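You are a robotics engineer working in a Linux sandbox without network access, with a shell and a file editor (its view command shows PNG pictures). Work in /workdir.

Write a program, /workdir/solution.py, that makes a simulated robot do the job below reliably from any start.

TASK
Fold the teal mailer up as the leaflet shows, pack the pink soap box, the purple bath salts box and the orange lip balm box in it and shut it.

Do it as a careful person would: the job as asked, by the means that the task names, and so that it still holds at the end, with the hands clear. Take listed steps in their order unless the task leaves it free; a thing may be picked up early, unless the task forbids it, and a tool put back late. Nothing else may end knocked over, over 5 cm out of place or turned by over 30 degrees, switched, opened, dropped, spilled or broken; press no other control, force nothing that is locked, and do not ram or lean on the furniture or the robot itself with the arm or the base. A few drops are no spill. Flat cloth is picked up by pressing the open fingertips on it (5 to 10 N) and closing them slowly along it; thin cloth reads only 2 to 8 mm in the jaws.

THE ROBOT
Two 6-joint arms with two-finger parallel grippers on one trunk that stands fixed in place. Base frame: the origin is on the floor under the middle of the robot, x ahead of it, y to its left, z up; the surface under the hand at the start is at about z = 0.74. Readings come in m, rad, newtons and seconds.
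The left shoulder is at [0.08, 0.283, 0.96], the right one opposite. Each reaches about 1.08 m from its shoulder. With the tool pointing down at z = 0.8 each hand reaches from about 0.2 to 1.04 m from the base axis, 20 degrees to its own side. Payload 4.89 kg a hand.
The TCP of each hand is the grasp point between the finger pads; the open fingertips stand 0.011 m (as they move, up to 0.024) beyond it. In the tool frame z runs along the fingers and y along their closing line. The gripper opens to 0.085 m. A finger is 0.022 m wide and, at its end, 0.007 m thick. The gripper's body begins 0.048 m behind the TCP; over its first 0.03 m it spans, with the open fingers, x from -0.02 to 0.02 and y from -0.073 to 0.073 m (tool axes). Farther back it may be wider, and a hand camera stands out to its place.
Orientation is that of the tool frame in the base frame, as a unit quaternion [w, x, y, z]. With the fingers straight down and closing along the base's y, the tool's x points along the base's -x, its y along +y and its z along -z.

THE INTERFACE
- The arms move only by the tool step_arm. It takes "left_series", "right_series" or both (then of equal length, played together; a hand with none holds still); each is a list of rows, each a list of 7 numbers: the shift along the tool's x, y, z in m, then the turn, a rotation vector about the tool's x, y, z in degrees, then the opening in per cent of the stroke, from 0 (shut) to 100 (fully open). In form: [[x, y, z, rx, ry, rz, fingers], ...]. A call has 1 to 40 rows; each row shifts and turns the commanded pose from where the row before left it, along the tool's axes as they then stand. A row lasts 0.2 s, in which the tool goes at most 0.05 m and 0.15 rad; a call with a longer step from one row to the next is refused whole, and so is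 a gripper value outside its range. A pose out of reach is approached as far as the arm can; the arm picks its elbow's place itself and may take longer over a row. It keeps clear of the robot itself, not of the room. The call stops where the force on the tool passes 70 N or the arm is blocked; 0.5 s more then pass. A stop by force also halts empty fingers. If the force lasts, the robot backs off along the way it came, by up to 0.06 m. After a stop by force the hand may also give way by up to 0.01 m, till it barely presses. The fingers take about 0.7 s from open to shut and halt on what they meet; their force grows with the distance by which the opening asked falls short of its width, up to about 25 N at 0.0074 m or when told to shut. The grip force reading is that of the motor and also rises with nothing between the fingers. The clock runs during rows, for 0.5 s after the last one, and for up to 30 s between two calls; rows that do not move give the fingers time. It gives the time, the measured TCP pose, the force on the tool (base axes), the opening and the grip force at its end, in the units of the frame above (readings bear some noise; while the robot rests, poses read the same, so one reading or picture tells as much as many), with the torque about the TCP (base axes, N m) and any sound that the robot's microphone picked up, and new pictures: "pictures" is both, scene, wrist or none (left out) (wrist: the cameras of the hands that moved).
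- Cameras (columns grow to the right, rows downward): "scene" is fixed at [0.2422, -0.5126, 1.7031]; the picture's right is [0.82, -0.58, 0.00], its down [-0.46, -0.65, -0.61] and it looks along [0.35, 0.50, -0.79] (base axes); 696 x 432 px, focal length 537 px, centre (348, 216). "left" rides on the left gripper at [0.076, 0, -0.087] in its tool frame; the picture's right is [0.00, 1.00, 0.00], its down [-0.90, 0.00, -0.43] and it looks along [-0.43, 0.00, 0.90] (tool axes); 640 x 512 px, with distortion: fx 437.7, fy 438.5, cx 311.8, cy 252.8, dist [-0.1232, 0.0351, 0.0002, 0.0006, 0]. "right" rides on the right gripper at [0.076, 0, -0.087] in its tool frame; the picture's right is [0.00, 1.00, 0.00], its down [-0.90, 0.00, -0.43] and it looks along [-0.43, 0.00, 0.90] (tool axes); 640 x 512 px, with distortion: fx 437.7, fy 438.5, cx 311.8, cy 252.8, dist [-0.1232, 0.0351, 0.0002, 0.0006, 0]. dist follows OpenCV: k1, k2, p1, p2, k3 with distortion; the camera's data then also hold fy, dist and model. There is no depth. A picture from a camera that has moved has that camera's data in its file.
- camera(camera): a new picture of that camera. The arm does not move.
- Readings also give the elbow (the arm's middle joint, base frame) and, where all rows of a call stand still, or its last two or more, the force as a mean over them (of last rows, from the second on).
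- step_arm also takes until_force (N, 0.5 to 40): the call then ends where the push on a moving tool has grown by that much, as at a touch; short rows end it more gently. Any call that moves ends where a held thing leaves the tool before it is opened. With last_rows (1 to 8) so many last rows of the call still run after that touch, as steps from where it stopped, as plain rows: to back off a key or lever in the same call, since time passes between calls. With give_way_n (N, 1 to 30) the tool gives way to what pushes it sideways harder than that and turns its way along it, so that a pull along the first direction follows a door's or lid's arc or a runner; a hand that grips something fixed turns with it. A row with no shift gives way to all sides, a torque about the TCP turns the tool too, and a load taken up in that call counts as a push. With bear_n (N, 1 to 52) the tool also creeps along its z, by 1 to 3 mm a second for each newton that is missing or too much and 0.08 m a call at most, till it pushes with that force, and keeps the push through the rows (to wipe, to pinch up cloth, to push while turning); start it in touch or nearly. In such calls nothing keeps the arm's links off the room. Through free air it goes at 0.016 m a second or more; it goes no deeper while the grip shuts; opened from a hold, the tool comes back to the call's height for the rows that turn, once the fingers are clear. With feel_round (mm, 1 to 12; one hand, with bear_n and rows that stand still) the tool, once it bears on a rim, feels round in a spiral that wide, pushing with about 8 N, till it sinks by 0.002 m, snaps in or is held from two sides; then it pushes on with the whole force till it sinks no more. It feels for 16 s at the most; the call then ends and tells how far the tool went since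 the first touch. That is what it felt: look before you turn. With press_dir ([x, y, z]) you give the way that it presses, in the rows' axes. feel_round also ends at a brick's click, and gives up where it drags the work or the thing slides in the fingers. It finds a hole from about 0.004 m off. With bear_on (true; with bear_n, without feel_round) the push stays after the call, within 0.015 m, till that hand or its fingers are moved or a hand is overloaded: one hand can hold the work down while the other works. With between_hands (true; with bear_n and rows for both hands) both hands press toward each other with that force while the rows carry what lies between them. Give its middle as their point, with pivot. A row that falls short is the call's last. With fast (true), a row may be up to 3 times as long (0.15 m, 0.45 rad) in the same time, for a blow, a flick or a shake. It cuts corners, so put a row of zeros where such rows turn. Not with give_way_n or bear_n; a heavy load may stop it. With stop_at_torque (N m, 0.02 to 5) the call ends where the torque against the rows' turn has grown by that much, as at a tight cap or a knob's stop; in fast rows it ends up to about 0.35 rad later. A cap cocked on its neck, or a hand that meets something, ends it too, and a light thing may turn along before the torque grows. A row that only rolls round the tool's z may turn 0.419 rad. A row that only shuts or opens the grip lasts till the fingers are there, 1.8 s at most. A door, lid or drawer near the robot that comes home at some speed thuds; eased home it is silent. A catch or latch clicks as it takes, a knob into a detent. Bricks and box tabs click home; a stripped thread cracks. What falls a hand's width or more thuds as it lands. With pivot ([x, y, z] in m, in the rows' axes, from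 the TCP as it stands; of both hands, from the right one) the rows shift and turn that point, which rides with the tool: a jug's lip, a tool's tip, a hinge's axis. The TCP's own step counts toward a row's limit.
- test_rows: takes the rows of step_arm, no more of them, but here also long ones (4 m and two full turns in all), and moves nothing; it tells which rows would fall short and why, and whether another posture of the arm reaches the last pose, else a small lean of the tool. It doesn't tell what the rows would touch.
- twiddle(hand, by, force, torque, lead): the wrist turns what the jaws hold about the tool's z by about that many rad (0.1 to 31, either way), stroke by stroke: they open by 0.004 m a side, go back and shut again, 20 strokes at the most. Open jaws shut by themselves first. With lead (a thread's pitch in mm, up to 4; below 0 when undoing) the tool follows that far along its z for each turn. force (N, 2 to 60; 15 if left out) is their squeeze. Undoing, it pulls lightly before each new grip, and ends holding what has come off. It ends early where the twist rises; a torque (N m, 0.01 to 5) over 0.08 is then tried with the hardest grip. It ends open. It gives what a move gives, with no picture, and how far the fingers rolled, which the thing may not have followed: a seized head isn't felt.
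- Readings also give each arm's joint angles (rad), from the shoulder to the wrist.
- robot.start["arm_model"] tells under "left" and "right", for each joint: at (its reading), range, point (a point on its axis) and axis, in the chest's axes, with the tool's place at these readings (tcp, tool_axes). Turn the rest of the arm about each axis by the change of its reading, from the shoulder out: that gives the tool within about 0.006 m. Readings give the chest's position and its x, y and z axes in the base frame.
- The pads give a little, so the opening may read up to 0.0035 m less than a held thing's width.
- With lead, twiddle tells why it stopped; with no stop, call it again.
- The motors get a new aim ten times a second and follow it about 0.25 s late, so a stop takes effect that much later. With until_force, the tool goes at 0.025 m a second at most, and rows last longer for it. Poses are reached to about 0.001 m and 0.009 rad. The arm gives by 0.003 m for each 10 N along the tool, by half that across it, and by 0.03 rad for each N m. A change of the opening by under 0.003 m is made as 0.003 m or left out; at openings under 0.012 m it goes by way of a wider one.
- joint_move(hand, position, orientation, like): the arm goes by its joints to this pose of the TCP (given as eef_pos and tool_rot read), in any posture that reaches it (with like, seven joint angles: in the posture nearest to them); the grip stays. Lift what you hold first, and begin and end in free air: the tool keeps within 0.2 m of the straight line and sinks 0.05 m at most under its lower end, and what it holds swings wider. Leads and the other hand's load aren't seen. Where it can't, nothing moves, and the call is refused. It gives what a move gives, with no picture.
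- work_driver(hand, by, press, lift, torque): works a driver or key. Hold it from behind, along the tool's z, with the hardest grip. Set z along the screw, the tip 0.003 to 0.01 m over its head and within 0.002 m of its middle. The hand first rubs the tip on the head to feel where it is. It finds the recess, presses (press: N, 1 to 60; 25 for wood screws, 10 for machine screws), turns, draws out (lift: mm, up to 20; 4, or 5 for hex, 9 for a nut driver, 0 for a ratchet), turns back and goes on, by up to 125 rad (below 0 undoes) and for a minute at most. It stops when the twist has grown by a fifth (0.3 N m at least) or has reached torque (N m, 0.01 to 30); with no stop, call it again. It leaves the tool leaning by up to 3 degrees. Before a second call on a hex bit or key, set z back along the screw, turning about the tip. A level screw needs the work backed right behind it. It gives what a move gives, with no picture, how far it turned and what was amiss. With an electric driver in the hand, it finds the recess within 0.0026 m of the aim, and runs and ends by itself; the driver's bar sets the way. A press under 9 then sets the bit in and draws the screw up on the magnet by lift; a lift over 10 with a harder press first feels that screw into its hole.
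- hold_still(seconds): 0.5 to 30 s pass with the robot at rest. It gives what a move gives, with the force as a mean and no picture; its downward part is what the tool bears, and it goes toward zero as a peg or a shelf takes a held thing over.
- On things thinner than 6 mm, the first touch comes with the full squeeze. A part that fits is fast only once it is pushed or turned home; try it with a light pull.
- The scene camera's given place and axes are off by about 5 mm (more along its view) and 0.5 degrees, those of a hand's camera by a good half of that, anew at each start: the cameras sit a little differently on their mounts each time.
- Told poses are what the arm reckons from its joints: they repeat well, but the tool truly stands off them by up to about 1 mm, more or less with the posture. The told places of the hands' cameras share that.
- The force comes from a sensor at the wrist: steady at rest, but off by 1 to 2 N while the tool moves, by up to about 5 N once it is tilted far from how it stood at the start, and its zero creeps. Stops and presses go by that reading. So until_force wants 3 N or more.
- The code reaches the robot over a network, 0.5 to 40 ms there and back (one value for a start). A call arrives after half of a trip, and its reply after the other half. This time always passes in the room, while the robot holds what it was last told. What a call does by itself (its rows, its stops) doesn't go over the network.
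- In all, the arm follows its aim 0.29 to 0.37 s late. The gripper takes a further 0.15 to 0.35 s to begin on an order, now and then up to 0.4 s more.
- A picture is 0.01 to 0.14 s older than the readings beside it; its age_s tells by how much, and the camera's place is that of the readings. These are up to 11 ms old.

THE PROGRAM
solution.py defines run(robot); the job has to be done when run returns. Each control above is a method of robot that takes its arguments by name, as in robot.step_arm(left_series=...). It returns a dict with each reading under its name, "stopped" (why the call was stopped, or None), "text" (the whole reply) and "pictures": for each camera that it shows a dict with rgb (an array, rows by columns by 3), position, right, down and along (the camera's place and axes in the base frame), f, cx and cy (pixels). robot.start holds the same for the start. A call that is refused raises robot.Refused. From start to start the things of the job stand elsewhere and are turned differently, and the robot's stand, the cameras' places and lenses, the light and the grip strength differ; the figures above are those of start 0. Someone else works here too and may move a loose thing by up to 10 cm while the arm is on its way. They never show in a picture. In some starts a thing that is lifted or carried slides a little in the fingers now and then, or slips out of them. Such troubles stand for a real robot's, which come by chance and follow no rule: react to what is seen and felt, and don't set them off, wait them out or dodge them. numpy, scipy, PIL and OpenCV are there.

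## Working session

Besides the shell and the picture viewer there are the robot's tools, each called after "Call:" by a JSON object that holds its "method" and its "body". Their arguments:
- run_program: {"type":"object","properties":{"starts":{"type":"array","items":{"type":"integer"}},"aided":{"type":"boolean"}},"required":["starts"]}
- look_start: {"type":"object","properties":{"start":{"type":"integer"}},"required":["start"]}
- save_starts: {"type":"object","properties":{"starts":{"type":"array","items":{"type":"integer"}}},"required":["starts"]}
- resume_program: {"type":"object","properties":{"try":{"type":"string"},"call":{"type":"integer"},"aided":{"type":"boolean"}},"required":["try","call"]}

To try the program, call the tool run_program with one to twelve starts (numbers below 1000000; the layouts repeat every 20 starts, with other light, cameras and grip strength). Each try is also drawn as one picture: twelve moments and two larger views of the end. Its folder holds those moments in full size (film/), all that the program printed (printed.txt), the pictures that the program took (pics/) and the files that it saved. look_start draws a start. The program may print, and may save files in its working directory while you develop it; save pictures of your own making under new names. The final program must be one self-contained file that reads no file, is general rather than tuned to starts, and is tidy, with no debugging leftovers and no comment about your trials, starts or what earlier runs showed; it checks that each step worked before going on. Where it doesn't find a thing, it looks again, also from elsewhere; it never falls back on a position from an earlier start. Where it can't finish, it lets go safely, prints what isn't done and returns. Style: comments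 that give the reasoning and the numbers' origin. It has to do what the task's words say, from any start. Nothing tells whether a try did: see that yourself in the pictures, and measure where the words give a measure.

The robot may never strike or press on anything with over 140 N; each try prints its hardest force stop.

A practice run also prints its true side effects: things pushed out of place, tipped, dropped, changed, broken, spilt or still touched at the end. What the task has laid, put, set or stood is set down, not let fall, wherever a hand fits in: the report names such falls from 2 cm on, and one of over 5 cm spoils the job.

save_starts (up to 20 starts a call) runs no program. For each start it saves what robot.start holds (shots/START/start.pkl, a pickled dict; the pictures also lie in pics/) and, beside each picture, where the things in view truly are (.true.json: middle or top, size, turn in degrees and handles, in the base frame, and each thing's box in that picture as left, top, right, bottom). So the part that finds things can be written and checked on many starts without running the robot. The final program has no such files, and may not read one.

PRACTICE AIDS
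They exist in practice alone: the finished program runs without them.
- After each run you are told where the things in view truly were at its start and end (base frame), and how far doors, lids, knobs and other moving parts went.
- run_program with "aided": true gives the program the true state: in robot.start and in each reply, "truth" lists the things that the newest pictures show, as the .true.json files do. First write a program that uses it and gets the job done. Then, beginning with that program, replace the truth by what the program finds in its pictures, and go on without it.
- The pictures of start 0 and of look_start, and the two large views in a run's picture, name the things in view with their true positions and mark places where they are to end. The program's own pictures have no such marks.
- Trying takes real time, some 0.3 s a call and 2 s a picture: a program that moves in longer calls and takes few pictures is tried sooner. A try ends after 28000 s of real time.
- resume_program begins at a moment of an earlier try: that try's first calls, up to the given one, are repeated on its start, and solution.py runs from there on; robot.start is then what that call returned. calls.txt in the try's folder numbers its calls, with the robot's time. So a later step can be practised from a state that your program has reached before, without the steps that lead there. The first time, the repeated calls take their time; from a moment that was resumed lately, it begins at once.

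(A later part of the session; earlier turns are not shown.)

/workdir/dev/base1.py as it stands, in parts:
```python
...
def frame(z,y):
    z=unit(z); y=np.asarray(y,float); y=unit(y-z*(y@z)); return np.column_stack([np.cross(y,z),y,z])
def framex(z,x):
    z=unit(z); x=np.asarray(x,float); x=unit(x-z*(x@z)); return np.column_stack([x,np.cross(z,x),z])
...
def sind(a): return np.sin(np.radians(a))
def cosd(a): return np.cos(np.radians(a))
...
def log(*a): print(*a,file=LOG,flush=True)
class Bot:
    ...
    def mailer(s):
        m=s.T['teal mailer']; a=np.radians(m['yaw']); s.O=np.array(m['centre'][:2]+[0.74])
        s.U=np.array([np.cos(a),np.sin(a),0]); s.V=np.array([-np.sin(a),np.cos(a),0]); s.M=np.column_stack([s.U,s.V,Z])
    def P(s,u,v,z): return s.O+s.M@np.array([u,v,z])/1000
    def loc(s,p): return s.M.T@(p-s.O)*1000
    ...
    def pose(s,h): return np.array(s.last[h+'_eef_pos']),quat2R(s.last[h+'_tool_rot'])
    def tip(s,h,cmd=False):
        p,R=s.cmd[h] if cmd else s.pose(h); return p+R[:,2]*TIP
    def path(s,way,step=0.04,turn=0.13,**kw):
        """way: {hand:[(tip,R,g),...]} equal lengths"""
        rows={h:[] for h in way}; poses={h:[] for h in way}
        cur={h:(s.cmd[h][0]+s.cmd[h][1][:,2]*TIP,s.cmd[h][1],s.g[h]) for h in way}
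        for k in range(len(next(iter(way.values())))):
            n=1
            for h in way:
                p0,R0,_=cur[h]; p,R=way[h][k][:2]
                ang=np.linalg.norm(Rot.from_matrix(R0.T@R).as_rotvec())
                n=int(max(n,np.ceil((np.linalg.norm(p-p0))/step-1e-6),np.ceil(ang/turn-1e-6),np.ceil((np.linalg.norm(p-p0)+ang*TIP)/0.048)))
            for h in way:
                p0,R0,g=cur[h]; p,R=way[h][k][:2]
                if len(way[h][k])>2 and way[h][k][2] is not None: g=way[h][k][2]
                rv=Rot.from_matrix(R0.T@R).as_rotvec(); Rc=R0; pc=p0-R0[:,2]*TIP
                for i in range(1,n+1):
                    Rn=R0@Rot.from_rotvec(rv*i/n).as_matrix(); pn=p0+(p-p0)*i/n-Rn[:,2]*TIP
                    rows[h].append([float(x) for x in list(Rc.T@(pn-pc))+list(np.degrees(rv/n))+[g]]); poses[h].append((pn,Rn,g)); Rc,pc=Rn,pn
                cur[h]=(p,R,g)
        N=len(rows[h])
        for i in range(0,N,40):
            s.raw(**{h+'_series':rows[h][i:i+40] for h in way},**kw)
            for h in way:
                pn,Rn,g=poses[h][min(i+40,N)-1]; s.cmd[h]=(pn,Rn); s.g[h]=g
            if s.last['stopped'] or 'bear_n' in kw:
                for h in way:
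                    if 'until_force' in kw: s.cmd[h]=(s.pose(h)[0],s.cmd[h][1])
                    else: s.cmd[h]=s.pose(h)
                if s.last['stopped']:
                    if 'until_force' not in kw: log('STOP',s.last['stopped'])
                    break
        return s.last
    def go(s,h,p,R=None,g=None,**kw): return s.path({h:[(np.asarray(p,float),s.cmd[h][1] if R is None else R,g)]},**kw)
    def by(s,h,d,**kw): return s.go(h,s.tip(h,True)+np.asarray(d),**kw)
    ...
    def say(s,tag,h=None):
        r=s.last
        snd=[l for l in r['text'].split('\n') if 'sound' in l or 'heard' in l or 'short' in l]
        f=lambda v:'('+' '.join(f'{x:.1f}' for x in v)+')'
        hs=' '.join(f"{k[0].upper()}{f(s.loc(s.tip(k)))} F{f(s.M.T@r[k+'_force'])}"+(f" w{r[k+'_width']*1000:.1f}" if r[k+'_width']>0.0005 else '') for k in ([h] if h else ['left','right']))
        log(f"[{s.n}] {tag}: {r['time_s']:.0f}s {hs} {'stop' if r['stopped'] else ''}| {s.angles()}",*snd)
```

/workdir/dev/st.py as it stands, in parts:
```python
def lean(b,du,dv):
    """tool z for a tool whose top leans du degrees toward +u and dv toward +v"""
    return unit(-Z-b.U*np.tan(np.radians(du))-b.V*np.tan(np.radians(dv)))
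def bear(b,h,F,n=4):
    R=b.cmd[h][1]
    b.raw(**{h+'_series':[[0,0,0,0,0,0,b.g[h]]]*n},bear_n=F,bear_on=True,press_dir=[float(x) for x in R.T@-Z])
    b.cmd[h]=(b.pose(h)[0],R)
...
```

```bash
cd /workdir; dev/L
```

```text
[1] push140: 52s R(30.2 -27.0 37.5) F(1.0 -3.4 -0.3) | M[0.446, 0.231, 0.741] y-86 t0 F=132 LFe=-1 RFe=-1
[2]   rel: 54s R(30.2 -85.3 36.9) F(-0.2 -0.8 0.1) | M[0.446, 0.231, 0.741] y-86 t0 F=74 LFe=-1 RFe=-1
[3] push140: 58s R(30.3 -27.7 37.2) F(-0.9 -3.0 0.0) | M[0.446, 0.231, 0.741] y-86 t0 F=132 LFe=-1 RFe=-1
[3] wait: 78s R(30.5 -27.6 37.3) F(-0.7 -2.0 1.2) | M[0.446, 0.231, 0.741] y-86 t0 F=132 LFe=-1 RFe=-1
[4]   rel: 80s R(29.8 -85.7 36.9) F(0.4 -0.1 -1.1) | M[0.446, 0.231, 0.741] y-86 t0 F=76 LFe=-1 RFe=-1
[5] push150: 84s R(30.1 -23.1 33.2) F(-1.6 -6.2 3.8) | M[0.446, 0.231, 0.741] y-86 t0 F=138 LFe=-6 RFe=-6
[6]   rel: 87s R(30.3 -85.8 36.6) F(-0.1 -0.2 -0.9) | M[0.446, 0.231, 0.741] y-86 t0 F=78 LFe=-1 RFe=-1
[7] push160: 92s R(30.3 -19.8 29.7) F(1.8 -10.4 9.8) | M[0.446, 0.231, 0.741] y-86 t0 F=144 LFe=-18 RFe=-18
[8]   rel: 94s R(30.4 -85.8 36.3) F(0.1 0.4 -1.2) | M[0.446, 0.231, 0.741] y-86 t0 F=81 LFe=-7 RFe=-7
[9] push170: 99s R(30.9 -17.1 25.9) F(4.1 -13.4 16.3) | M[0.446, 0.231, 0.741] y-86 t0 F=150 LFe=-34 RFe=-34
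[10]   rel: 102s R(30.8 -85.6 37.3) F(-0.3 -0.3 -0.4) | M[0.446, 0.231, 0.741] y-86 t0 F=85 LFe=-20 RFe=-20
[11] push180: 107s R(30.9 -13.1 18.5) F(2.7 -7.5 18.2) | M[0.446, 0.231, 0.741] y-86 t0 F=160 LFe=-74 RFe=-74
[12]   rel: 111s R(30.8 -85.9 37.0) F(-0.2 0.0 -0.8) | M[0.446, 0.231, 0.741] y-86 t0 F=89 LFe=-35 RFe=-35
[12] wait: 131s R(30.7 -85.7 37.2) F(-0.4 0.2 -0.8) | M[0.446, 0.231, 0.741] y-86 t0 F=89 LFe=-35 RFe=-35
```

```bash
cd /workdir
cat >> dev/st.py <<'E'
def back(b):
    b.mailer(); P=b.P; U,V=b.U,b.V
    RL=frame(lean(b,0,-20),-U)
    RR=framex(-Z,U)
    b.path({'left':[(P(0,20,100),RL,100),(P(0,20,40),RL,100)],'right':[(P(200,-50,150),RR,0),(P(200,150,150),RR,0)]})
    b.go('right',P(0,305,100)); b.go('right',P(0,305,10)); 
    b.go('right',P(0,305,-5),step=0.002,until_force=3); b.say('table')
    z0=b.loc(b.tip('right'))[2]
    b.go('left',P(0,25,-6)); b.say('above')
    bear(b,'left',30); b.say('hold')
    b.go('right',P(0,300,z0+0.1)); b.say('near')
    b.go('right',P(0,285,z0+0.1),step=0.001,until_force=4); b.say('edge')
    for k in range(10):
        if b.last['right_force']@V>4.5: break
        b.by('right',-V*0.0007); b.say('pre')
    v0=b.loc(b.tip('right',True))[1]
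    r=233.5
    a0=0
    for a1 in (2,5,10,15,20,25,30):
        b.path({'right':[(P(0,v0-r*(1-cosd(a))-min(a,10)*0.1,z0+r*sind(a)),RR) for a in np.arange(a0+1,a1+.1,1)]}); b.say('arc','right'); a0=a1
    b.path({'right':[(P(0,v0-r*(1-cosd(a))+(30-a)*.3,z0+r*sind(a)),RR) for a in np.arange(28,9,-2)]}); b.say('down','right')
    b.by('right',V*0.02); b.say('rel','right')
    b.by('right',Z*0.1)
    RR=frame(lean(b,50,0),V)
    if RR[2,0]<0: RR=frame(lean(b,50,0),-V)
    b.go('right',P(110,250,120),RR)
    b.go('right',P(110,250,10)); b.go('right',P(62,250,4)); b.say('under')
    def c(a,r=190): return P(62,56.5+r*cosd(a)+10*sind(a),1.5+r*sind(a)-10*cosd(a))
    a0=6
    for a in (20,40,60,80):
        b.path({'right':[(c(x),RR) for x in np.arange(a0,a+1,2)]}); b.say(f'push{a}'); a0=a
    b.path({'right':[(c(x),RR) for x in np.arange(80,29,-5)]}); b.say(f'  rel')
    b.go('left',P(0,0,100)); 
    RL=frame(lean(b,-20,0),V)
    if RL[:,0]@U>0: RL=frame(lean(b,-20,0),-V)
    b.go('left',P(-180,0,100),RL); b.go('left',P(-180,0,-6)); bear(b,'left',30); b.say('hold')
    a0=30
    for a in (80,100,120,130,140):
        b.path({'right':[(c(x),RR) for x in np.arange(a0,a+1,2.5)]}); b.say(f'push{a}'); a0=a
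    b.path({'right':[(c(x),RR) for x in np.arange(140,59,-5)]}); b.say(f'  rel')
    b.by('right',U*0.1+Z*0.05); b.by('left',Z*0.1); b.say('done')
E
cat > dev/e.py <<'E'
def run(robot):
    b=Bot(robot); back(b)
E
cat dev/base1.py dev/st.py dev/e.py > solution.py
```

```text
(no output)
```

Call:
{"method": "resume_program", "body": {"try": "012_start19", "call": 29, "aided": true}}

```text
start 19: the program ran to its end; ended at 139 s after 48 calls; force stops 1, the hardest at 70 N; side effects: none; picture: runs/014_start19/film.png
truly, at the start (base frame, m): teal mailer middle [0.442, 0.231, 0.741], turned -87.0 degrees; pink soap box middle [0.66, 0.445, 0.75], turned 78.0 degrees; teal mailer inside top [0.446, 0.232, 0.743], turned -87.0 degrees; purple bath salts box middle [0.641, 0.035, 0.749], turned -85.0 degrees; orange lip balm box middle [0.652, -0.165, 0.749], turned -42.0 degrees; teal mailer left lid wing middle [0.613, 0.347, 0.741], turned to 0.0 degrees (shut 90.0, open 0.0); teal mailer left back ear middle [0.523, 0.351, 0.741], turned to 0.0 degrees (shut 90.0, open 0.0); teal mailer right lid wing middle [0.625, 0.136, 0.741], turned to 0.0 degrees (shut 90.0, open 0.0); teal mailer right inner wall middle [0.454, 0.034, 0.741], turned to 0.0 degrees (shut 90.0, open 0.0); teal mailer right back ear middle [0.536, 0.121, 0.741], turned to 0.0 degrees (shut 90.0, open 0.0); teal mailer right wall top middle [0.452, 0.07, 0.741], turned to 0.0 degrees (shut 90.0, open 0.0); teal mailer left wall top middle [0.433, 0.393, 0.741], turned to 0.0 degrees (shut 90.0, open 0.0); teal mailer left inner wall middle [0.431, 0.428, 0.741], turned to 0.0 degrees (shut 90.0, open 0.0); teal mailer left outer wall middle [0.435, 0.357,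 0.741], turned to -0.0 degrees (shut 90.0, open 0.0); teal mailer lid middle [0.619, 0.241, 0.741], turned to -0.0 degrees (shut 90.0, open 0.0); mailer leaflet middle [0.877, -0.288, 0.873], turned -89.0 degrees
truly, at the end (base frame, m): teal mailer middle [0.446, 0.232, 0.742], turned -86.0 degrees; pink soap box middle [0.66, 0.445, 0.75], turned 78.0 degrees; teal mailer inside top [0.45, 0.232, 0.743], turned -86.0 degrees; purple bath salts box middle [0.641, 0.035, 0.749], turned -85.0 degrees; orange lip balm box middle [0.652, -0.165, 0.749], turned -42.0 degrees; teal mailer left inner wall middle [0.433, 0.429, 0.741], turned to 0.3 degrees (shut 90.0, open 0.0); teal mailer left wall top middle [0.435, 0.393, 0.742], turned to -0.3 degrees (shut 90.0, open 0.0); teal mailer left outer wall middle [0.438, 0.358, 0.742], turned to 0.0 degrees (shut 90.0, open 0.0); teal mailer left front ear middle [0.373, 0.342, 0.771], turned to -1.1 degrees (shut 90.0, open 0.0); teal mailer left back ear middle [0.526, 0.352, 0.742], turned to 0.0 degrees (shut 90.0, open 0.0); teal mailer front wall middle [0.381, 0.228, 0.772], turned to 73.8 degrees (shut 90.0, open 0.0); teal mailer left lid wing middle [0.615, 0.349, 0.742], turned to 0.0 degrees (shut 90.0, open 0.0); teal mailer back wall middle [0.535, 0.238, 0.742], turned to -0.0 degrees (shut 90.0, open 0.0); teal mailer right lid wing middle [0.629, 0.138, 0.742], turned to 0.0 degrees (shut 90.0, open 0.0); teal mailer lid middle [0.622, 0.243, 0.742], turned to 0.0 degrees (shut 90.0, open 0.0); teal mailer right back ear middle [0.541, 0.123, 0.742], turned to 0.0 degrees (shut 90.0, open 0.0)
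truly, parts that move: teal mailer left lid wing turns from 90 (shut) to 0 (open) degrees: 0 at the start, 0 to 0 on the way, 0 at the end; teal mailer left back ear turns from 90 (shut) to 0 (open) degrees: 0 at the start, 0 to 0 on the way, 0 at the end; teal mailer right lid wing turns from 90 (shut) to 0 (open) degrees: 0 at the start, 0 to 0 on the way, 0 at the end; teal mailer right inner wall turns from 90 (shut) to 0 (open) degrees: 0 at the start, 0 to 0 on the way, 0 at the end; teal mailer right back ear turns from 90 (shut) to 0 (open) degrees: 0 at the start, 0 to 0 on the way, 0 at the end; teal mailer right wall top turns from 90 (shut) to 0 (open) degrees: 0 at the start, 0 to 0 on the way, 0 at the end; teal mailer left wall top turns from 90 (shut) to 0 (open) degrees: 0 at the start, -0.3 to 0 on the way, -0.3 at the end; teal mailer left inner wall turns from 90 (shut) to 0 (open) degrees: 0 at the start, 0 to 0.3 on the way, 0.3 at the end
```

```bash
cd /workdir; dev/L
```

```text
[4] table: 59s L(-0.1 19.6 39.6) F(0.8 -0.4 1.0) w85.2 R(40.0 273.9 6.2) F(0.5 0.3 0.4) | M[0.446, 0.231, 0.741] y-86 t0 F=74 LFe=-1 RFe=-1
[5] above: 60s L(-0.5 24.0 -5.8) F(0.1 -2.2 3.5) w85.2 R(39.9 274.1 6.5) F(0.1 -0.1 0.1) | M[0.446, 0.231, 0.741] y-86 t0 F=74 LFe=-1 RFe=-1
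[6] hold: 62s L(-0.4 24.3 -6.4) F(-1.4 -4.2 28.6) w85.5 R(40.2 273.8 6.6) F(-0.1 -0.2 -0.4) | M[0.446, 0.231, 0.741] y-86 t0 F=74 LFe=-1 RFe=-1
[7] near: 63s L(-0.4 24.3 -6.4) F(-1.1 -4.2 28.5) w85.5 R(39.8 268.9 17.2) F(0.3 0.2 -1.5) | M[0.446, 0.231, 0.741] y-86 t0 F=74 LFe=-1 RFe=-1
[8] edge: 66s L(-0.4 24.3 -6.4) F(-1.5 -3.8 28.1) w85.5 R(40.1 253.8 17.9) F(-0.1 0.5 -0.4) | M[0.446, 0.231, 0.741] y-86 t0 F=74 LFe=-1 RFe=-1
[9] pre: 67s L(-0.4 24.3 -6.4) F(-1.3 -3.9 28.4) w85.5 R(40.4 253.4 17.1) F(0.0 0.7 -0.4) | M[0.446, 0.231, 0.741] y-86 t0 F=74 LFe=-1 RFe=-1
[10] pre: 68s L(-0.4 24.3 -6.4) F(-1.1 -3.8 28.4) w85.5 R(40.4 253.1 17.6) F(0.0 0.0 -0.4) | M[0.446, 0.231, 0.741] y-86 t0 F=74 LFe=-1 RFe=-1
[11] pre: 69s L(-0.4 24.3 -6.5) F(-1.0 -4.2 28.7) w85.5 R(39.3 251.6 17.0) F(0.5 0.6 -0.5) | M[0.446, 0.231, 0.741] y-86 t0 F=74 LFe=-1 RFe=-1
[12] pre: 70s L(-0.4 24.4 -6.5) F(-1.4 -4.1 28.6) w85.5 R(39.5 251.3 17.4) F(0.1 0.5 -0.6) | M[0.446, 0.231, 0.741] y-86 t0 F=74 LFe=-1 RFe=-1
[13] pre: 70s L(-0.4 24.4 -6.5) F(-1.4 -3.7 28.7) w85.5 R(39.9 250.5 17.7) F(0.3 0.4 0.0) | M[0.446, 0.231, 0.741] y-86 t0 F=74 LFe=-1 RFe=-1
[14] pre: 71s L(-0.4 24.4 -6.5) F(-1.3 -4.1 28.8) w85.5 R(40.3 249.6 17.3) F(0.4 -0.2 0.0) | M[0.446, 0.231, 0.741] y-86 t0 F=74 LFe=-1 RFe=-1
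[15] pre: 72s L(-0.4 24.4 -6.5) F(-1.6 -4.1 28.9) w85.5 R(40.4 249.4 17.7) F(0.2 -0.3 0.1) | M[0.446, 0.231, 0.741] y-86 t0 F=74 LFe=-1 RFe=-1
[16] pre: 73s L(-0.4 24.4 -6.5) F(-1.2 -4.0 28.6) w85.5 R(40.4 248.0 17.1) F(-0.3 0.2 -0.7) | M[0.446, 0.231, 0.741] y-86 t0 F=74 LFe=-1 RFe=-1
[17] pre: 74s L(-0.3 24.4 -6.5) F(-1.2 -3.9 28.7) w85.5 R(39.4 247.4 17.5) F(0.0 0.3 -0.2) | M[0.446, 0.231, 0.741] y-86 t0 F=74 LFe=-1 RFe=-1
[18] pre: 74s L(-0.3 24.4 -6.5) F(-1.3 -4.4 29.0) w85.5 R(39.6 246.9 17.0) F(-0.2 0.2 0.2) | M[0.446, 0.231, 0.741] y-86 t0 F=74 LFe=-1 RFe=-1
[19] arc: 76s R(39.9 246.2 25.5) F(-0.3 0.0 -0.2) | M[0.446, 0.231, 0.741] y-86 t0 F=74 LFe=-1 RFe=-1
[20] arc: 77s R(40.0 245.6 37.5) F(0.1 -0.0 -1.2) | M[0.446, 0.231, 0.741] y-86 t0 F=74 LFe=-1 RFe=-1
[21] arc: 78s R(39.6 241.6 58.1) F(0.0 0.4 -0.7) | M[0.446, 0.231, 0.741] y-86 t0 F=74 LFe=-1 RFe=-1
[22] arc: 80s R(40.4 237.5 78.0) F(0.3 -0.2 -0.7) | M[0.446, 0.231, 0.741] y-86 t0 F=74 LFe=-1 RFe=-1
[23] arc: 82s R(40.8 231.3 97.0) F(0.2 -0.1 0.2) | M[0.446, 0.231, 0.741] y-86 t0 F=74 LFe=-1 RFe=-1
[24] arc: 83s R(39.9 223.0 115.5) F(0.0 0.5 -0.8) | M[0.446, 0.231, 0.741] y-86 t0 F=74 LFe=-1 RFe=-1
[25] arc: 85s R(40.7 213.4 134.0) F(0.6 -0.0 -0.5) | M[0.446, 0.231, 0.741] y-86 t0 F=74 LFe=-1 RFe=-1
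[26] down: 88s R(39.7 249.2 57.6) F(-0.0 -0.6 0.4) | M[0.446, 0.231, 0.741] y-86 t0 F=74 LFe=-1 RFe=-1
[27] rel: 88s R(40.5 269.2 58.5) F(0.9 -0.2 -0.3) | M[0.446, 0.231, 0.741] y-86 t0 F=74 LFe=-1 RFe=-1
[31] under: 96s L(-0.2 24.5 -6.5) F(-1.1 -4.0 29.7) w85.5 R(62.7 229.7 13.1) F(1.8 -1.4 -0.2) | M[0.446, 0.231, 0.741] y-86 t0 F=74 LFe=-1 RFe=-1
[32] push20: 99s L(-0.2 24.5 -6.5) F(-1.2 -4.2 29.4) w85.5 R(63.9 244.2 65.1) F(1.3 -1.6 -0.5) | M[0.446, 0.231, 0.741] y-86 t0 F=74 LFe=-1 RFe=-1
[33] push40: 102s L(-0.2 24.6 -6.5) F(-1.2 -3.6 28.6) w85.5 R(52.5 250.2 129.5) F(0.6 -0.9 -0.5) | M[0.446, 0.231, 0.741] y-86 t0 F=74 LFe=-1 RFe=-1
[34] push60: 105s L(-0.2 24.6 -6.5) F(-1.0 -3.3 28.7) w85.5 R(23.7 241.8 188.7) F(0.9 -0.8 -0.5) | M[0.446, 0.231, 0.741] y-86 t0 F=74 LFe=-1 RFe=-1
[35] push80: 108s L(-0.1 24.5 -6.5) F(-1.3 -3.6 28.6) w85.5 R(-18.3 221.0 235.1) F(0.8 -0.9 -0.5) | M[0.446, 0.231, 0.741] y-86 t0 F=74 LFe=-1 RFe=-1
[36]   rel: 111s L(-0.1 24.5 -6.5) F(-1.2 -3.4 28.6) w85.5 R(60.7 247.5 98.0) F(0.9 -0.7 0.2) | M[0.446, 0.231, 0.741] y-86 t0 F=74 LFe=-1 RFe=-1
STOP stopped in row 3 (left hand): the force on the tool passed its limit at 70 N (the readings are from after the stop); the commanded pose is now the measured one
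[40] hold: 118s L(-180.3 2.0 -6.5) F(4.1 -5.2 29.6) w86.1 R(60.4 247.8 98.1) F(0.6 -1.0 0.0) | M[0.446, 0.232, 0.742] y-86 t0 F=74 LFe=-1
[41] push80: 123s L(-180.3 2.2 -6.6) F(4.3 -4.4 29.4) w86.1 R(-18.6 220.4 235.5) F(0.8 -1.4 -0.3) | M[0.446, 0.232, 0.742] y-86 t0 F=74 LFe=-1
[42] push100: 126s L(-180.3 2.2 -6.6) F(4.3 -4.1 29.2) w86.1 R(-69.7 188.8 262.7) F(1.4 -1.3 -0.6) | M[0.446, 0.232, 0.742] y-86 t0 F=74 LFe=-1 RFe=-1
[43] push120: 128s L(-180.3 2.2 -6.6) F(4.5 -4.3 29.4) w86.1 R(-123.7 150.8 268.8) F(0.7 -1.0 -0.5) | M[0.446, 0.232, 0.742] y-86 t0 F=74 LFe=-1 RFe=-1
[44] push130: 130s L(-180.3 2.3 -6.6) F(3.9 -4.3 29.5) w86.1 R(-149.6 130.6 263.0) F(1.3 -1.1 -0.7) | M[0.446, 0.232, 0.742] y-86 t0 F=74 LFe=-1 RFe=-1
[45] push140: 131s L(-180.3 2.3 -6.6) F(4.2 -4.1 29.5) w86.1 R(-173.3 110.7 251.3) F(0.6 -0.6 0.2) | M[0.446, 0.232, 0.742] y-86 t0 F=74 LFe=-1 RFe=-1
[46]   rel: 135s L(-180.3 2.3 -6.6) F(3.4 -4.3 29.3) w86.1 R(23.9 240.9 188.7) F(1.0 -0.8 0.2) | M[0.446, 0.232, 0.742] y-86 t0 F=74 LFe=-1
[48] done: 139s L(-180.4 1.6 83.9) F(-0.4 -0.8 -0.9) w85.2 R(90.6 179.7 252.1) F(0.9 -1.5 -0.4) | M[0.446, 0.232, 0.742] y-86 t0 F=74 LFe=-1
```

View /workdir/runs/014_start19/film.png

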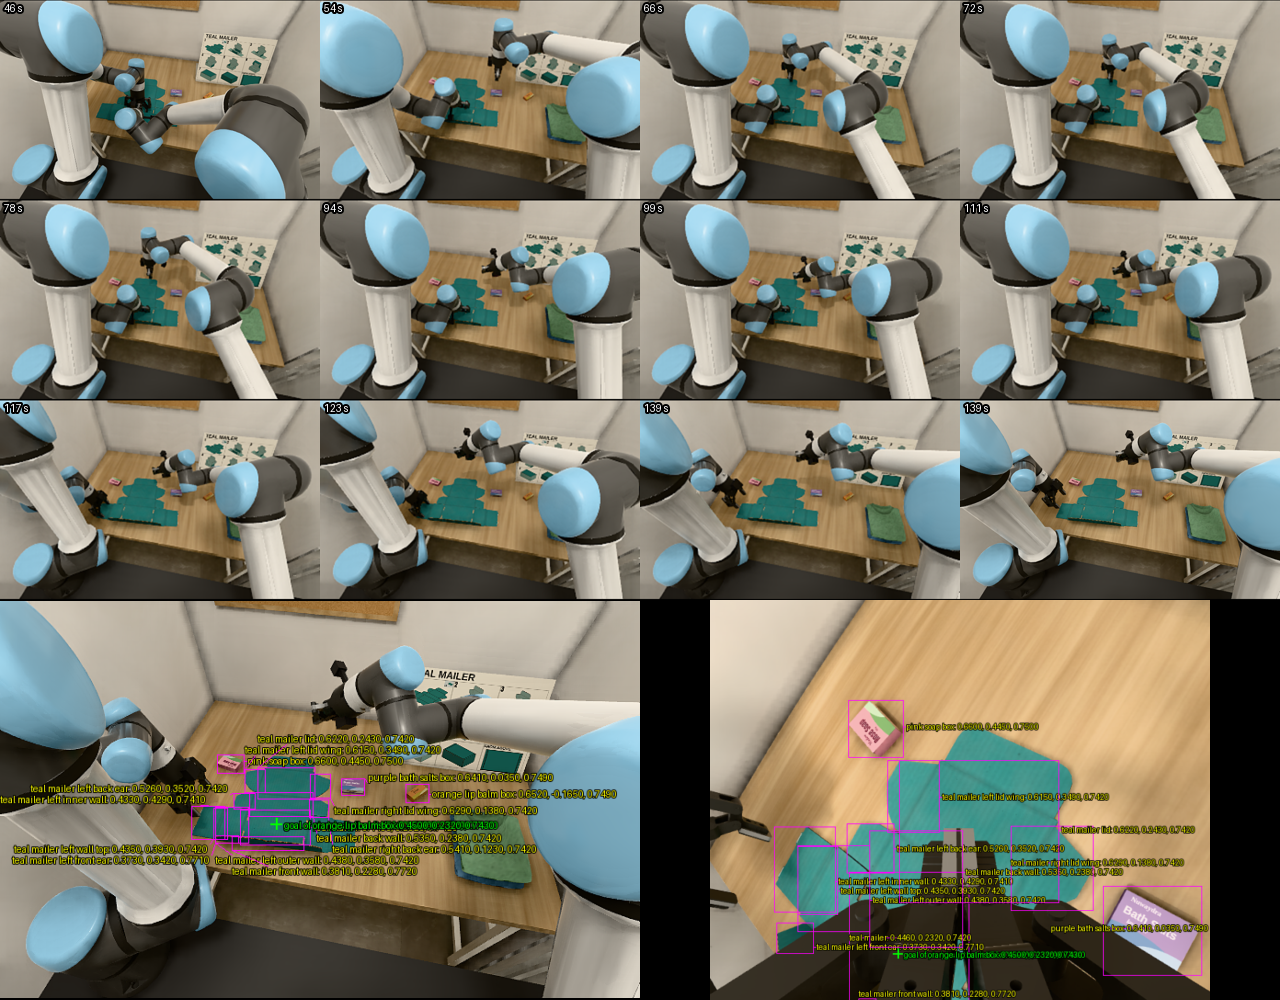

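```bash
cd /workdir; python3 - <<'E'
s=open('dev/base1.py').read()
s=s.replace("""            if s.last['stopped'] or 'bear_n' in kw:""","""            for h in way:
                p,R=s.pose(h); e=np.linalg.norm(p-s.cmd[h][0]); ea=np.linalg.norm(Rot.from_matrix(R.T@s.cmd[h][1]).as_rotvec())
                if (e>0.008 or ea>0.05) and not s.last['stopped']:
                    log('OFF',s.n,h,round(e*1000),round(np.degrees(ea),1),[l for l in s.last['text'].split('\\n') if not l.startswith(('left_','right_','chest','time_s','truth'))]); s.cmd[h]=(p,R)
            if s.last['stopped'] or 'bear_n' in kw:""")
open('dev/base1.py','w').write(s)
E
cat > dev/e.py <<'E'
def run(robot):
    b=Bot(robot); b.mailer(); P=b.P; U,V=b.U,b.V
    RL=frame(lean(b,0,-20),-U)
    RR=framex(-Z,U)
    b.path({'left':[(P(0,20,100),RL,100),(P(0,20,40),RL,100)],'right':[(P(200,-50,150),RR,0),(P(200,150,150),RR,0)]})
    b.say('a'); log(b.last['text'][:1500]); log(list(b.last))
    b.go('right',P(0,305,100)); b.say('a')
E
cat dev/base1.py dev/st.py dev/e.py > solution.py
```

```text
(no output)
```

Call:
{"method": "resume_program", "body": {"try": "012_start19", "call": 29, "aided": true}}

```text
start 19: the program ran to its end; ended at 56 s after 2 calls; force stops 0; side effects: none; picture: runs/015_start19/film.png
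truly, at the start (base frame, m): teal mailer middle [0.442, 0.231, 0.741], turned -87.0 degrees; pink soap box middle [0.66, 0.445, 0.75], turned 78.0 degrees; teal mailer inside top [0.446, 0.232, 0.743], turned -87.0 degrees; purple bath salts box middle [0.641, 0.035, 0.749], turned -85.0 degrees; orange lip balm box middle [0.652, -0.165, 0.749], turned -42.0 degrees; teal mailer left lid wing middle [0.613, 0.347, 0.741], turned to 0.0 degrees (shut 90.0, open 0.0); teal mailer left back ear middle [0.523, 0.351, 0.741], turned to 0.0 degrees (shut 90.0, open 0.0); teal mailer right lid wing middle [0.625, 0.136, 0.741], turned to 0.0 degrees (shut 90.0, open 0.0); teal mailer right inner wall middle [0.454, 0.034, 0.741], turned to 0.0 degrees (shut 90.0, open 0.0); teal mailer right back ear middle [0.536, 0.121, 0.741], turned to 0.0 degrees (shut 90.0, open 0.0); teal mailer right wall top middle [0.452, 0.07, 0.741], turned to 0.0 degrees (shut 90.0, open 0.0); teal mailer left wall top middle [0.433, 0.393, 0.741], turned to 0.0 degrees (shut 90.0, open 0.0); teal mailer left inner wall middle [0.431, 0.428, 0.741], turned to 0.0 degrees (shut 90.0, open 0.0); teal mailer left outer wall middle [0.435, 0.357, 0.741], turned to -0.0 degrees (shut 90.0, open 0.0); teal mailer lid middle [0.619, 0.241, 0.741], turned to -0.0 degrees (shut 90.0, open 0.0); mailer leaflet middle [0.877, -0.288, 0.873], turned -89.0 degrees
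truly, at the end (base frame, m): teal mailer middle [0.446, 0.231, 0.741], turned -86.0 degrees; pink soap box middle [0.66, 0.445, 0.75], turned 78.0 degrees; teal mailer inside top [0.45, 0.231, 0.743], turned -86.0 degrees; purple bath salts box middle [0.641, 0.035, 0.749], turned -85.0 degrees; teal mailer front wall middle [0.381, 0.227, 0.772], turned to 73.8 degrees (shut 90.0, open 0.0); teal mailer back wall middle [0.535, 0.237, 0.742], turned to 0.0 degrees (shut 90.0, open 0.0); teal mailer tuck flap middle [0.705, 0.248, 0.741], turned to 0.0 degrees (shut 90.0, open 0.0); teal mailer left outer wall middle [0.438, 0.357, 0.742], turned to 0.0 degrees (shut 90.0, open 0.0); teal mailer right outer wall middle [0.454, 0.105, 0.742], turned to 0.0 degrees (shut 90.0, open 0.0); teal mailer left front ear middle [0.373, 0.342, 0.771], turned to -1.1 degrees (shut 90.0, open 0.0); teal mailer right front ear middle [0.388, 0.112, 0.771], turned to -1.1 degrees (shut 90.0, open 0.0); teal mailer left back ear middle [0.526, 0.352, 0.742], turned to 0.0 degrees (shut 90.0, open 0.0); teal mailer right back ear middle [0.541, 0.122, 0.742], turned to 0.0 degrees (shut 90.0, open 0.0); teal mailer lid middle [0.622, 0.242, 0.742], turned to -0.0 degrees (shut 90.0, open 0.0); teal mailer left wall top middle [0.436, 0.393, 0.742], turned to 0.0 degrees (shut 90.0, open 0.0); teal mailer right wall top middle [0.456, 0.07, 0.742], turned to 0.0 degrees (shut 90.0, open 0.0)
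truly, parts that move: teal mailer left lid wing turns from 90 (shut) to 0 (open) degrees: 0 at the start, 0 to 0 on the way, 0 at the end; teal mailer left back ear turns from 90 (shut) to 0 (open) degrees: 0 at the start, 0 to 0 on the way, 0 at the end; teal mailer right lid wing turns from 90 (shut) to 0 (open) degrees: 0 at the start, 0 to 0 on the way, 0 at the end; teal mailer right inner wall turns from 90 (shut) to 0 (open) degrees: 0 at the start, 0 to 0 on the way, 0 at the end; teal mailer right back ear turns from 90 (shut) to 0 (open) degrees: 0 at the start, 0 to 0 on the way, 0 at the end; teal mailer right wall top turns from 90 (shut) to 0 (open) degrees: 0 at the start, 0 to 0 on the way, 0 at the end; teal mailer left wall top turns from 90 (shut) to 0 (open) degrees: 0 at the start, 0 to 0 on the way, 0 at the end; teal mailer left inner wall turns from 90 (shut) to 0 (open) degrees: 0 at the start, 0 to 0 on the way, 0 at the end
```

```bash
cd /workdir; dev/L
```

```text
[1] a: 54s L(-0.0 19.5 39.6) F(0.5 -0.7 0.9) w85.2 R(200.7 149.8 151.9) F(0.3 -0.4 0.2) | M[0.446, 0.231, 0.741] y-86 t0 F=74 LFe=-1 RFe=-1
time_s: 54.0
left_eef_pos: [0.4574, 0.2318, 0.8024]
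left_tool_rot: [0.17, -0.033, 0.985, 0.007]
left_force: [-0.7, -0.6, 0.9]
left_moment: [0.07, -0.07, 0.01]
left_width: 0.0852
left_grasp_force: 0.0
left_joint angles: [0.182, 0.288, 0.0, 2.513, 3.133, 1.656, 0.236]
left_elbow: [0.1779, 0.391, 1.3669]
right_eef_pos: [0.6093, 0.0413, 0.9161]
right_tool_rot: [-0.001, 0.73, -0.683, 0.002]
right_force: [-0.4, -0.3, 0.2]
right_moment: [0.06, -0.05, 0.03]
right_width: 0.0
right_grasp_force: 33.4
right_joint angles: [0.511, 0.607, 0.0, 1.358, 1.969, 1.574, -1.126]
right_elbow: [0.268, -0.2949, 1.3088]
left joints allow a turn about the tool's z of: [3.142, -2.793]
right joints allow a turn about the tool's z of: [4.189, -1.92]
chest position: [-0.0001, -0.0001, 0.96]
chest axes: [[1.0, 0.0, 0.0], [0.0, 1.0, 0.0], [0.0, 0.0, 1.0]]
head pan, tilt: [0.192, 0.915]
['stopped', 'text', 'time_s', 'left_eef_pos', 'left_tool_rot', 'left_force', 'left_moment', 'left_width', 'left_grasp_force', 'left_joint angles', 'left_elbow', 'right_eef_pos', 'right_tool_rot', 'right_force', 'right_moment', 'right_width', 'right_grasp_force', 'right_joint angles', 'right_elbow', "left joints allow a turn about the tool's z of", "right joints allow a turn about the tool's z of", 'chest position', 'chest axes', 'head pan, tilt', 'truth', 'pictures']
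OFF 2 right 53 0.4 ['right hand out of reach, approached as far as the arm can: row 6 (row 6: joint 3 at its end (1 is at the shoulder); short by 0.014 m and 0.0 rad)', "right joints allow a turn about the tool's z of: [4.014, -1.92]", 'head pan, tilt: [0.192, 0.915]']
[2] a: 56s L(-0.5 19.8 39.6) F(0.7 -0.3 1.0) w85.2 R(40.3 273.2 110.8) F(0.4 -0.1 -0.9) | M[0.446, 0.231, 0.741] y-86 t0 F=74 LFe=-1 RFe=-1 right hand out of reach, approached as far as the arm can: row 6 (row 6: joint 3 at its end (1 is at the shoulder); short by 0.014 m and 0.0 rad)
```

```bash
cd /workdir
python3 - <<'E'
import json,pickle,numpy as np,glob
for n in range(20):
    T={}
    for f in glob.glob(f'shots/{n}/pics/*.true.json'):
        J=json.load(open(f))
        for t in (J if isinstance(J,list) else J['things']): T[t['name']]=t
    s=f'{n:2d} '
    for k,t in T.items():
        pass
    for k in ['teal mailer','pink soap box','purple bath salts box','orange lip balm box','mailer leaflet']+[k for k in T if 'shirt' in k][:1]:
        t=T.get(k); s+=(f"{k[:4]}({t['centre'][0]:.2f},{t['centre'][1]:5.2f},{t['yaw']:4.0f}) " if t else ' '*22)
    st=pickle.load(open(f'shots/{n}/start.pkl','rb'))
    print(s, np.round(st['left_eef_pos'],2),np.round(st['right_eef_pos'],2))
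print(st['arm_model']['left']['range'],st['arm_model']['right']['range'])
E
```

```text
 0 teal(0.48, 0.18, -87) pink(0.62, 0.37,  18) purp(0.64,-0.03,-104) oran(0.74,-0.01, 108)                        [0.52 0.35 1.02] [ 0.55 -0.09  1.07]
 1 teal(0.54, 0.23, -89) pink(0.66, 0.49,-115) purp(0.59,-0.05,-119) oran(0.78,-0.03, -44)                        [0.5  0.41 0.99] [ 0.56 -0.02  0.97]
 2 teal(0.51, 0.19, -93) pink(0.62, 0.48, 167) purp(0.72,-0.01, -40) oran(0.67,-0.09,   6)                        [0.45 0.34 1.  ] [ 0.56 -0.07  1.07]
 3 teal(0.34, 0.20,-105) pink(0.62, 0.37,  83) purp(0.47,-0.05, -75) oran(0.52,-0.16,  89)                        [0.48 0.44 0.97] [ 0.56 -0.03  1.04]
 4 teal(0.50, 0.25, 132) pink(0.65, 0.42,-169) purp(0.65, 0.03, -32) oran(0.66,-0.16,  -3)                        [0.51 0.38 0.97] [ 0.56 -0.08  1.05]
 5 teal(0.35, 0.20, -85) pink(0.66, 0.37,  19) purp(0.50,-0.06,  -2) oran(0.58,-0.15, -36) mail(0.74,-0.28, -88)  [0.6  0.39 1.01] [ 0.59 -0.08  1.02]
 6 teal(0.74, 0.20,-100) pink(0.94, 0.46,-129) purp(0.85,-0.01,-127) oran(0.83,-0.17, -39)                       smal(0.70,-0.35, -89)  [0.59 0.34 1.05] [ 0.63 -0.2   1.01]
 7 teal(0.41, 0.16, -93) pink(0.62, 0.36, -13) purp(0.57,-0.06,-116) oran(0.61,-0.22, 144) mail(0.87,-0.27, -89)  [0.53 0.4  0.99] [ 0.64 -0.12  0.99]
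 8 teal(0.42, 0.25, -84) pink(0.71, 0.41,-160) purp(0.55,-0.00,-172) oran(0.54,-0.24,-149) mail(0.75,-0.26, -95)  [0.48 0.41 1.  ] [ 0.59 -0.06  1.02]
 9 teal(0.74, 0.17,-111) pink(0.87, 0.46, -21) purp(0.76,-0.05, -83) oran(0.83,-0.19, -31)                       smal(0.70,-0.40, -89)  [0.68 0.38 1.03] [ 0.54 -0.15  1.04]
10 teal(0.54, 0.22,  18) pink(0.67, 0.48, -36) purp(0.56, 0.00,  11) oran(0.63,-0.12,-159)                        [0.49 0.4  1.06] [ 0.56 -0.01  0.98]
11 teal(0.75, 0.30, 155) pink(0.69, 0.57,  11) purp(0.83, 0.02, -91) oran(0.91, 0.10,  73)                        [0.59 0.47 1.03] [0.56 0.01 1.04]
12 teal(0.58, 0.23, -50) pink(0.47, 0.51, 115) purp(0.58,-0.05,  -5) oran(0.76,-0.08,  17) mail(0.82,-0.34, -88)  [0.44 0.35 1.01] [ 0.63 -0.12  1.04]
13 teal(0.47, 0.18,-103) pink(0.70, 0.41, 135) purp(0.59,-0.04,-114) oran(0.68,-0.03,  -9)                        [0.49 0.45 1.  ] [ 0.54 -0.13  1.03]
14 teal(0.66, 0.24, -94) pink(0.86, 0.51, 135) purp(0.73,-0.05, -83) oran(0.95,-0.04,  18)                        [0.59 0.42 1.04] [ 0.56 -0.05  1.07]
15 teal(0.54, 0.24, -95) pink(0.73, 0.46, -64) purp(0.63, 0.01, 167) oran(0.58,-0.08,-137)                        [0.49 0.36 1.01] [ 0.56 -0.03  0.97]
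16 teal(0.61, 0.22, -75) pink(0.57, 0.52,  49) purp(0.68,-0.05,-103) oran(0.72,-0.19, -61)                        [0.54 0.37 1.  ] [ 0.56 -0.04  1.03]
17 teal(0.46, 0.19,-108) pink(0.64, 0.43, 154) purp(0.54,-0.02, -21) oran(0.59,-0.20,  92) mail(0.76,-0.27, -92)  [0.6  0.4  1.08] [ 0.55 -0.11  1.03]
18 teal(0.50, 0.18, -77) pink(0.91, 0.37, 104) purp(0.71,-0.06, -78) oran(0.76,-0.20, 127) mail(0.94,-0.28, -90) smal(0.60,-0.40, -89)  [0.5  0.35 1.01] [ 0.66 -0.21  0.97]
19 teal(0.44, 0.23, -87) pink(0.66, 0.45,  78) purp(0.64, 0.04, -85) oran(0.65,-0.17, -42) mail(0.88,-0.29, -89)  [0.58 0.4  1.05] [ 0.64 -0.07  0.99]
[[-2.96706, 2.96706], [-1.65806, 1.95477], [0.0, 0.0], [0.03491, 2.86234], [-1.15192, 4.76475], [-2.96706, 2.96706], [-3.05433, 3.05433]] [[-2.96706, 2.96706], [-1.65806, 1.95477], [0.0, 0.0], [0.03491, 2.86234], [-1.15192, 4.76475], [-2.96706, 2.96706], [-3.05433, 3.05433]]
```

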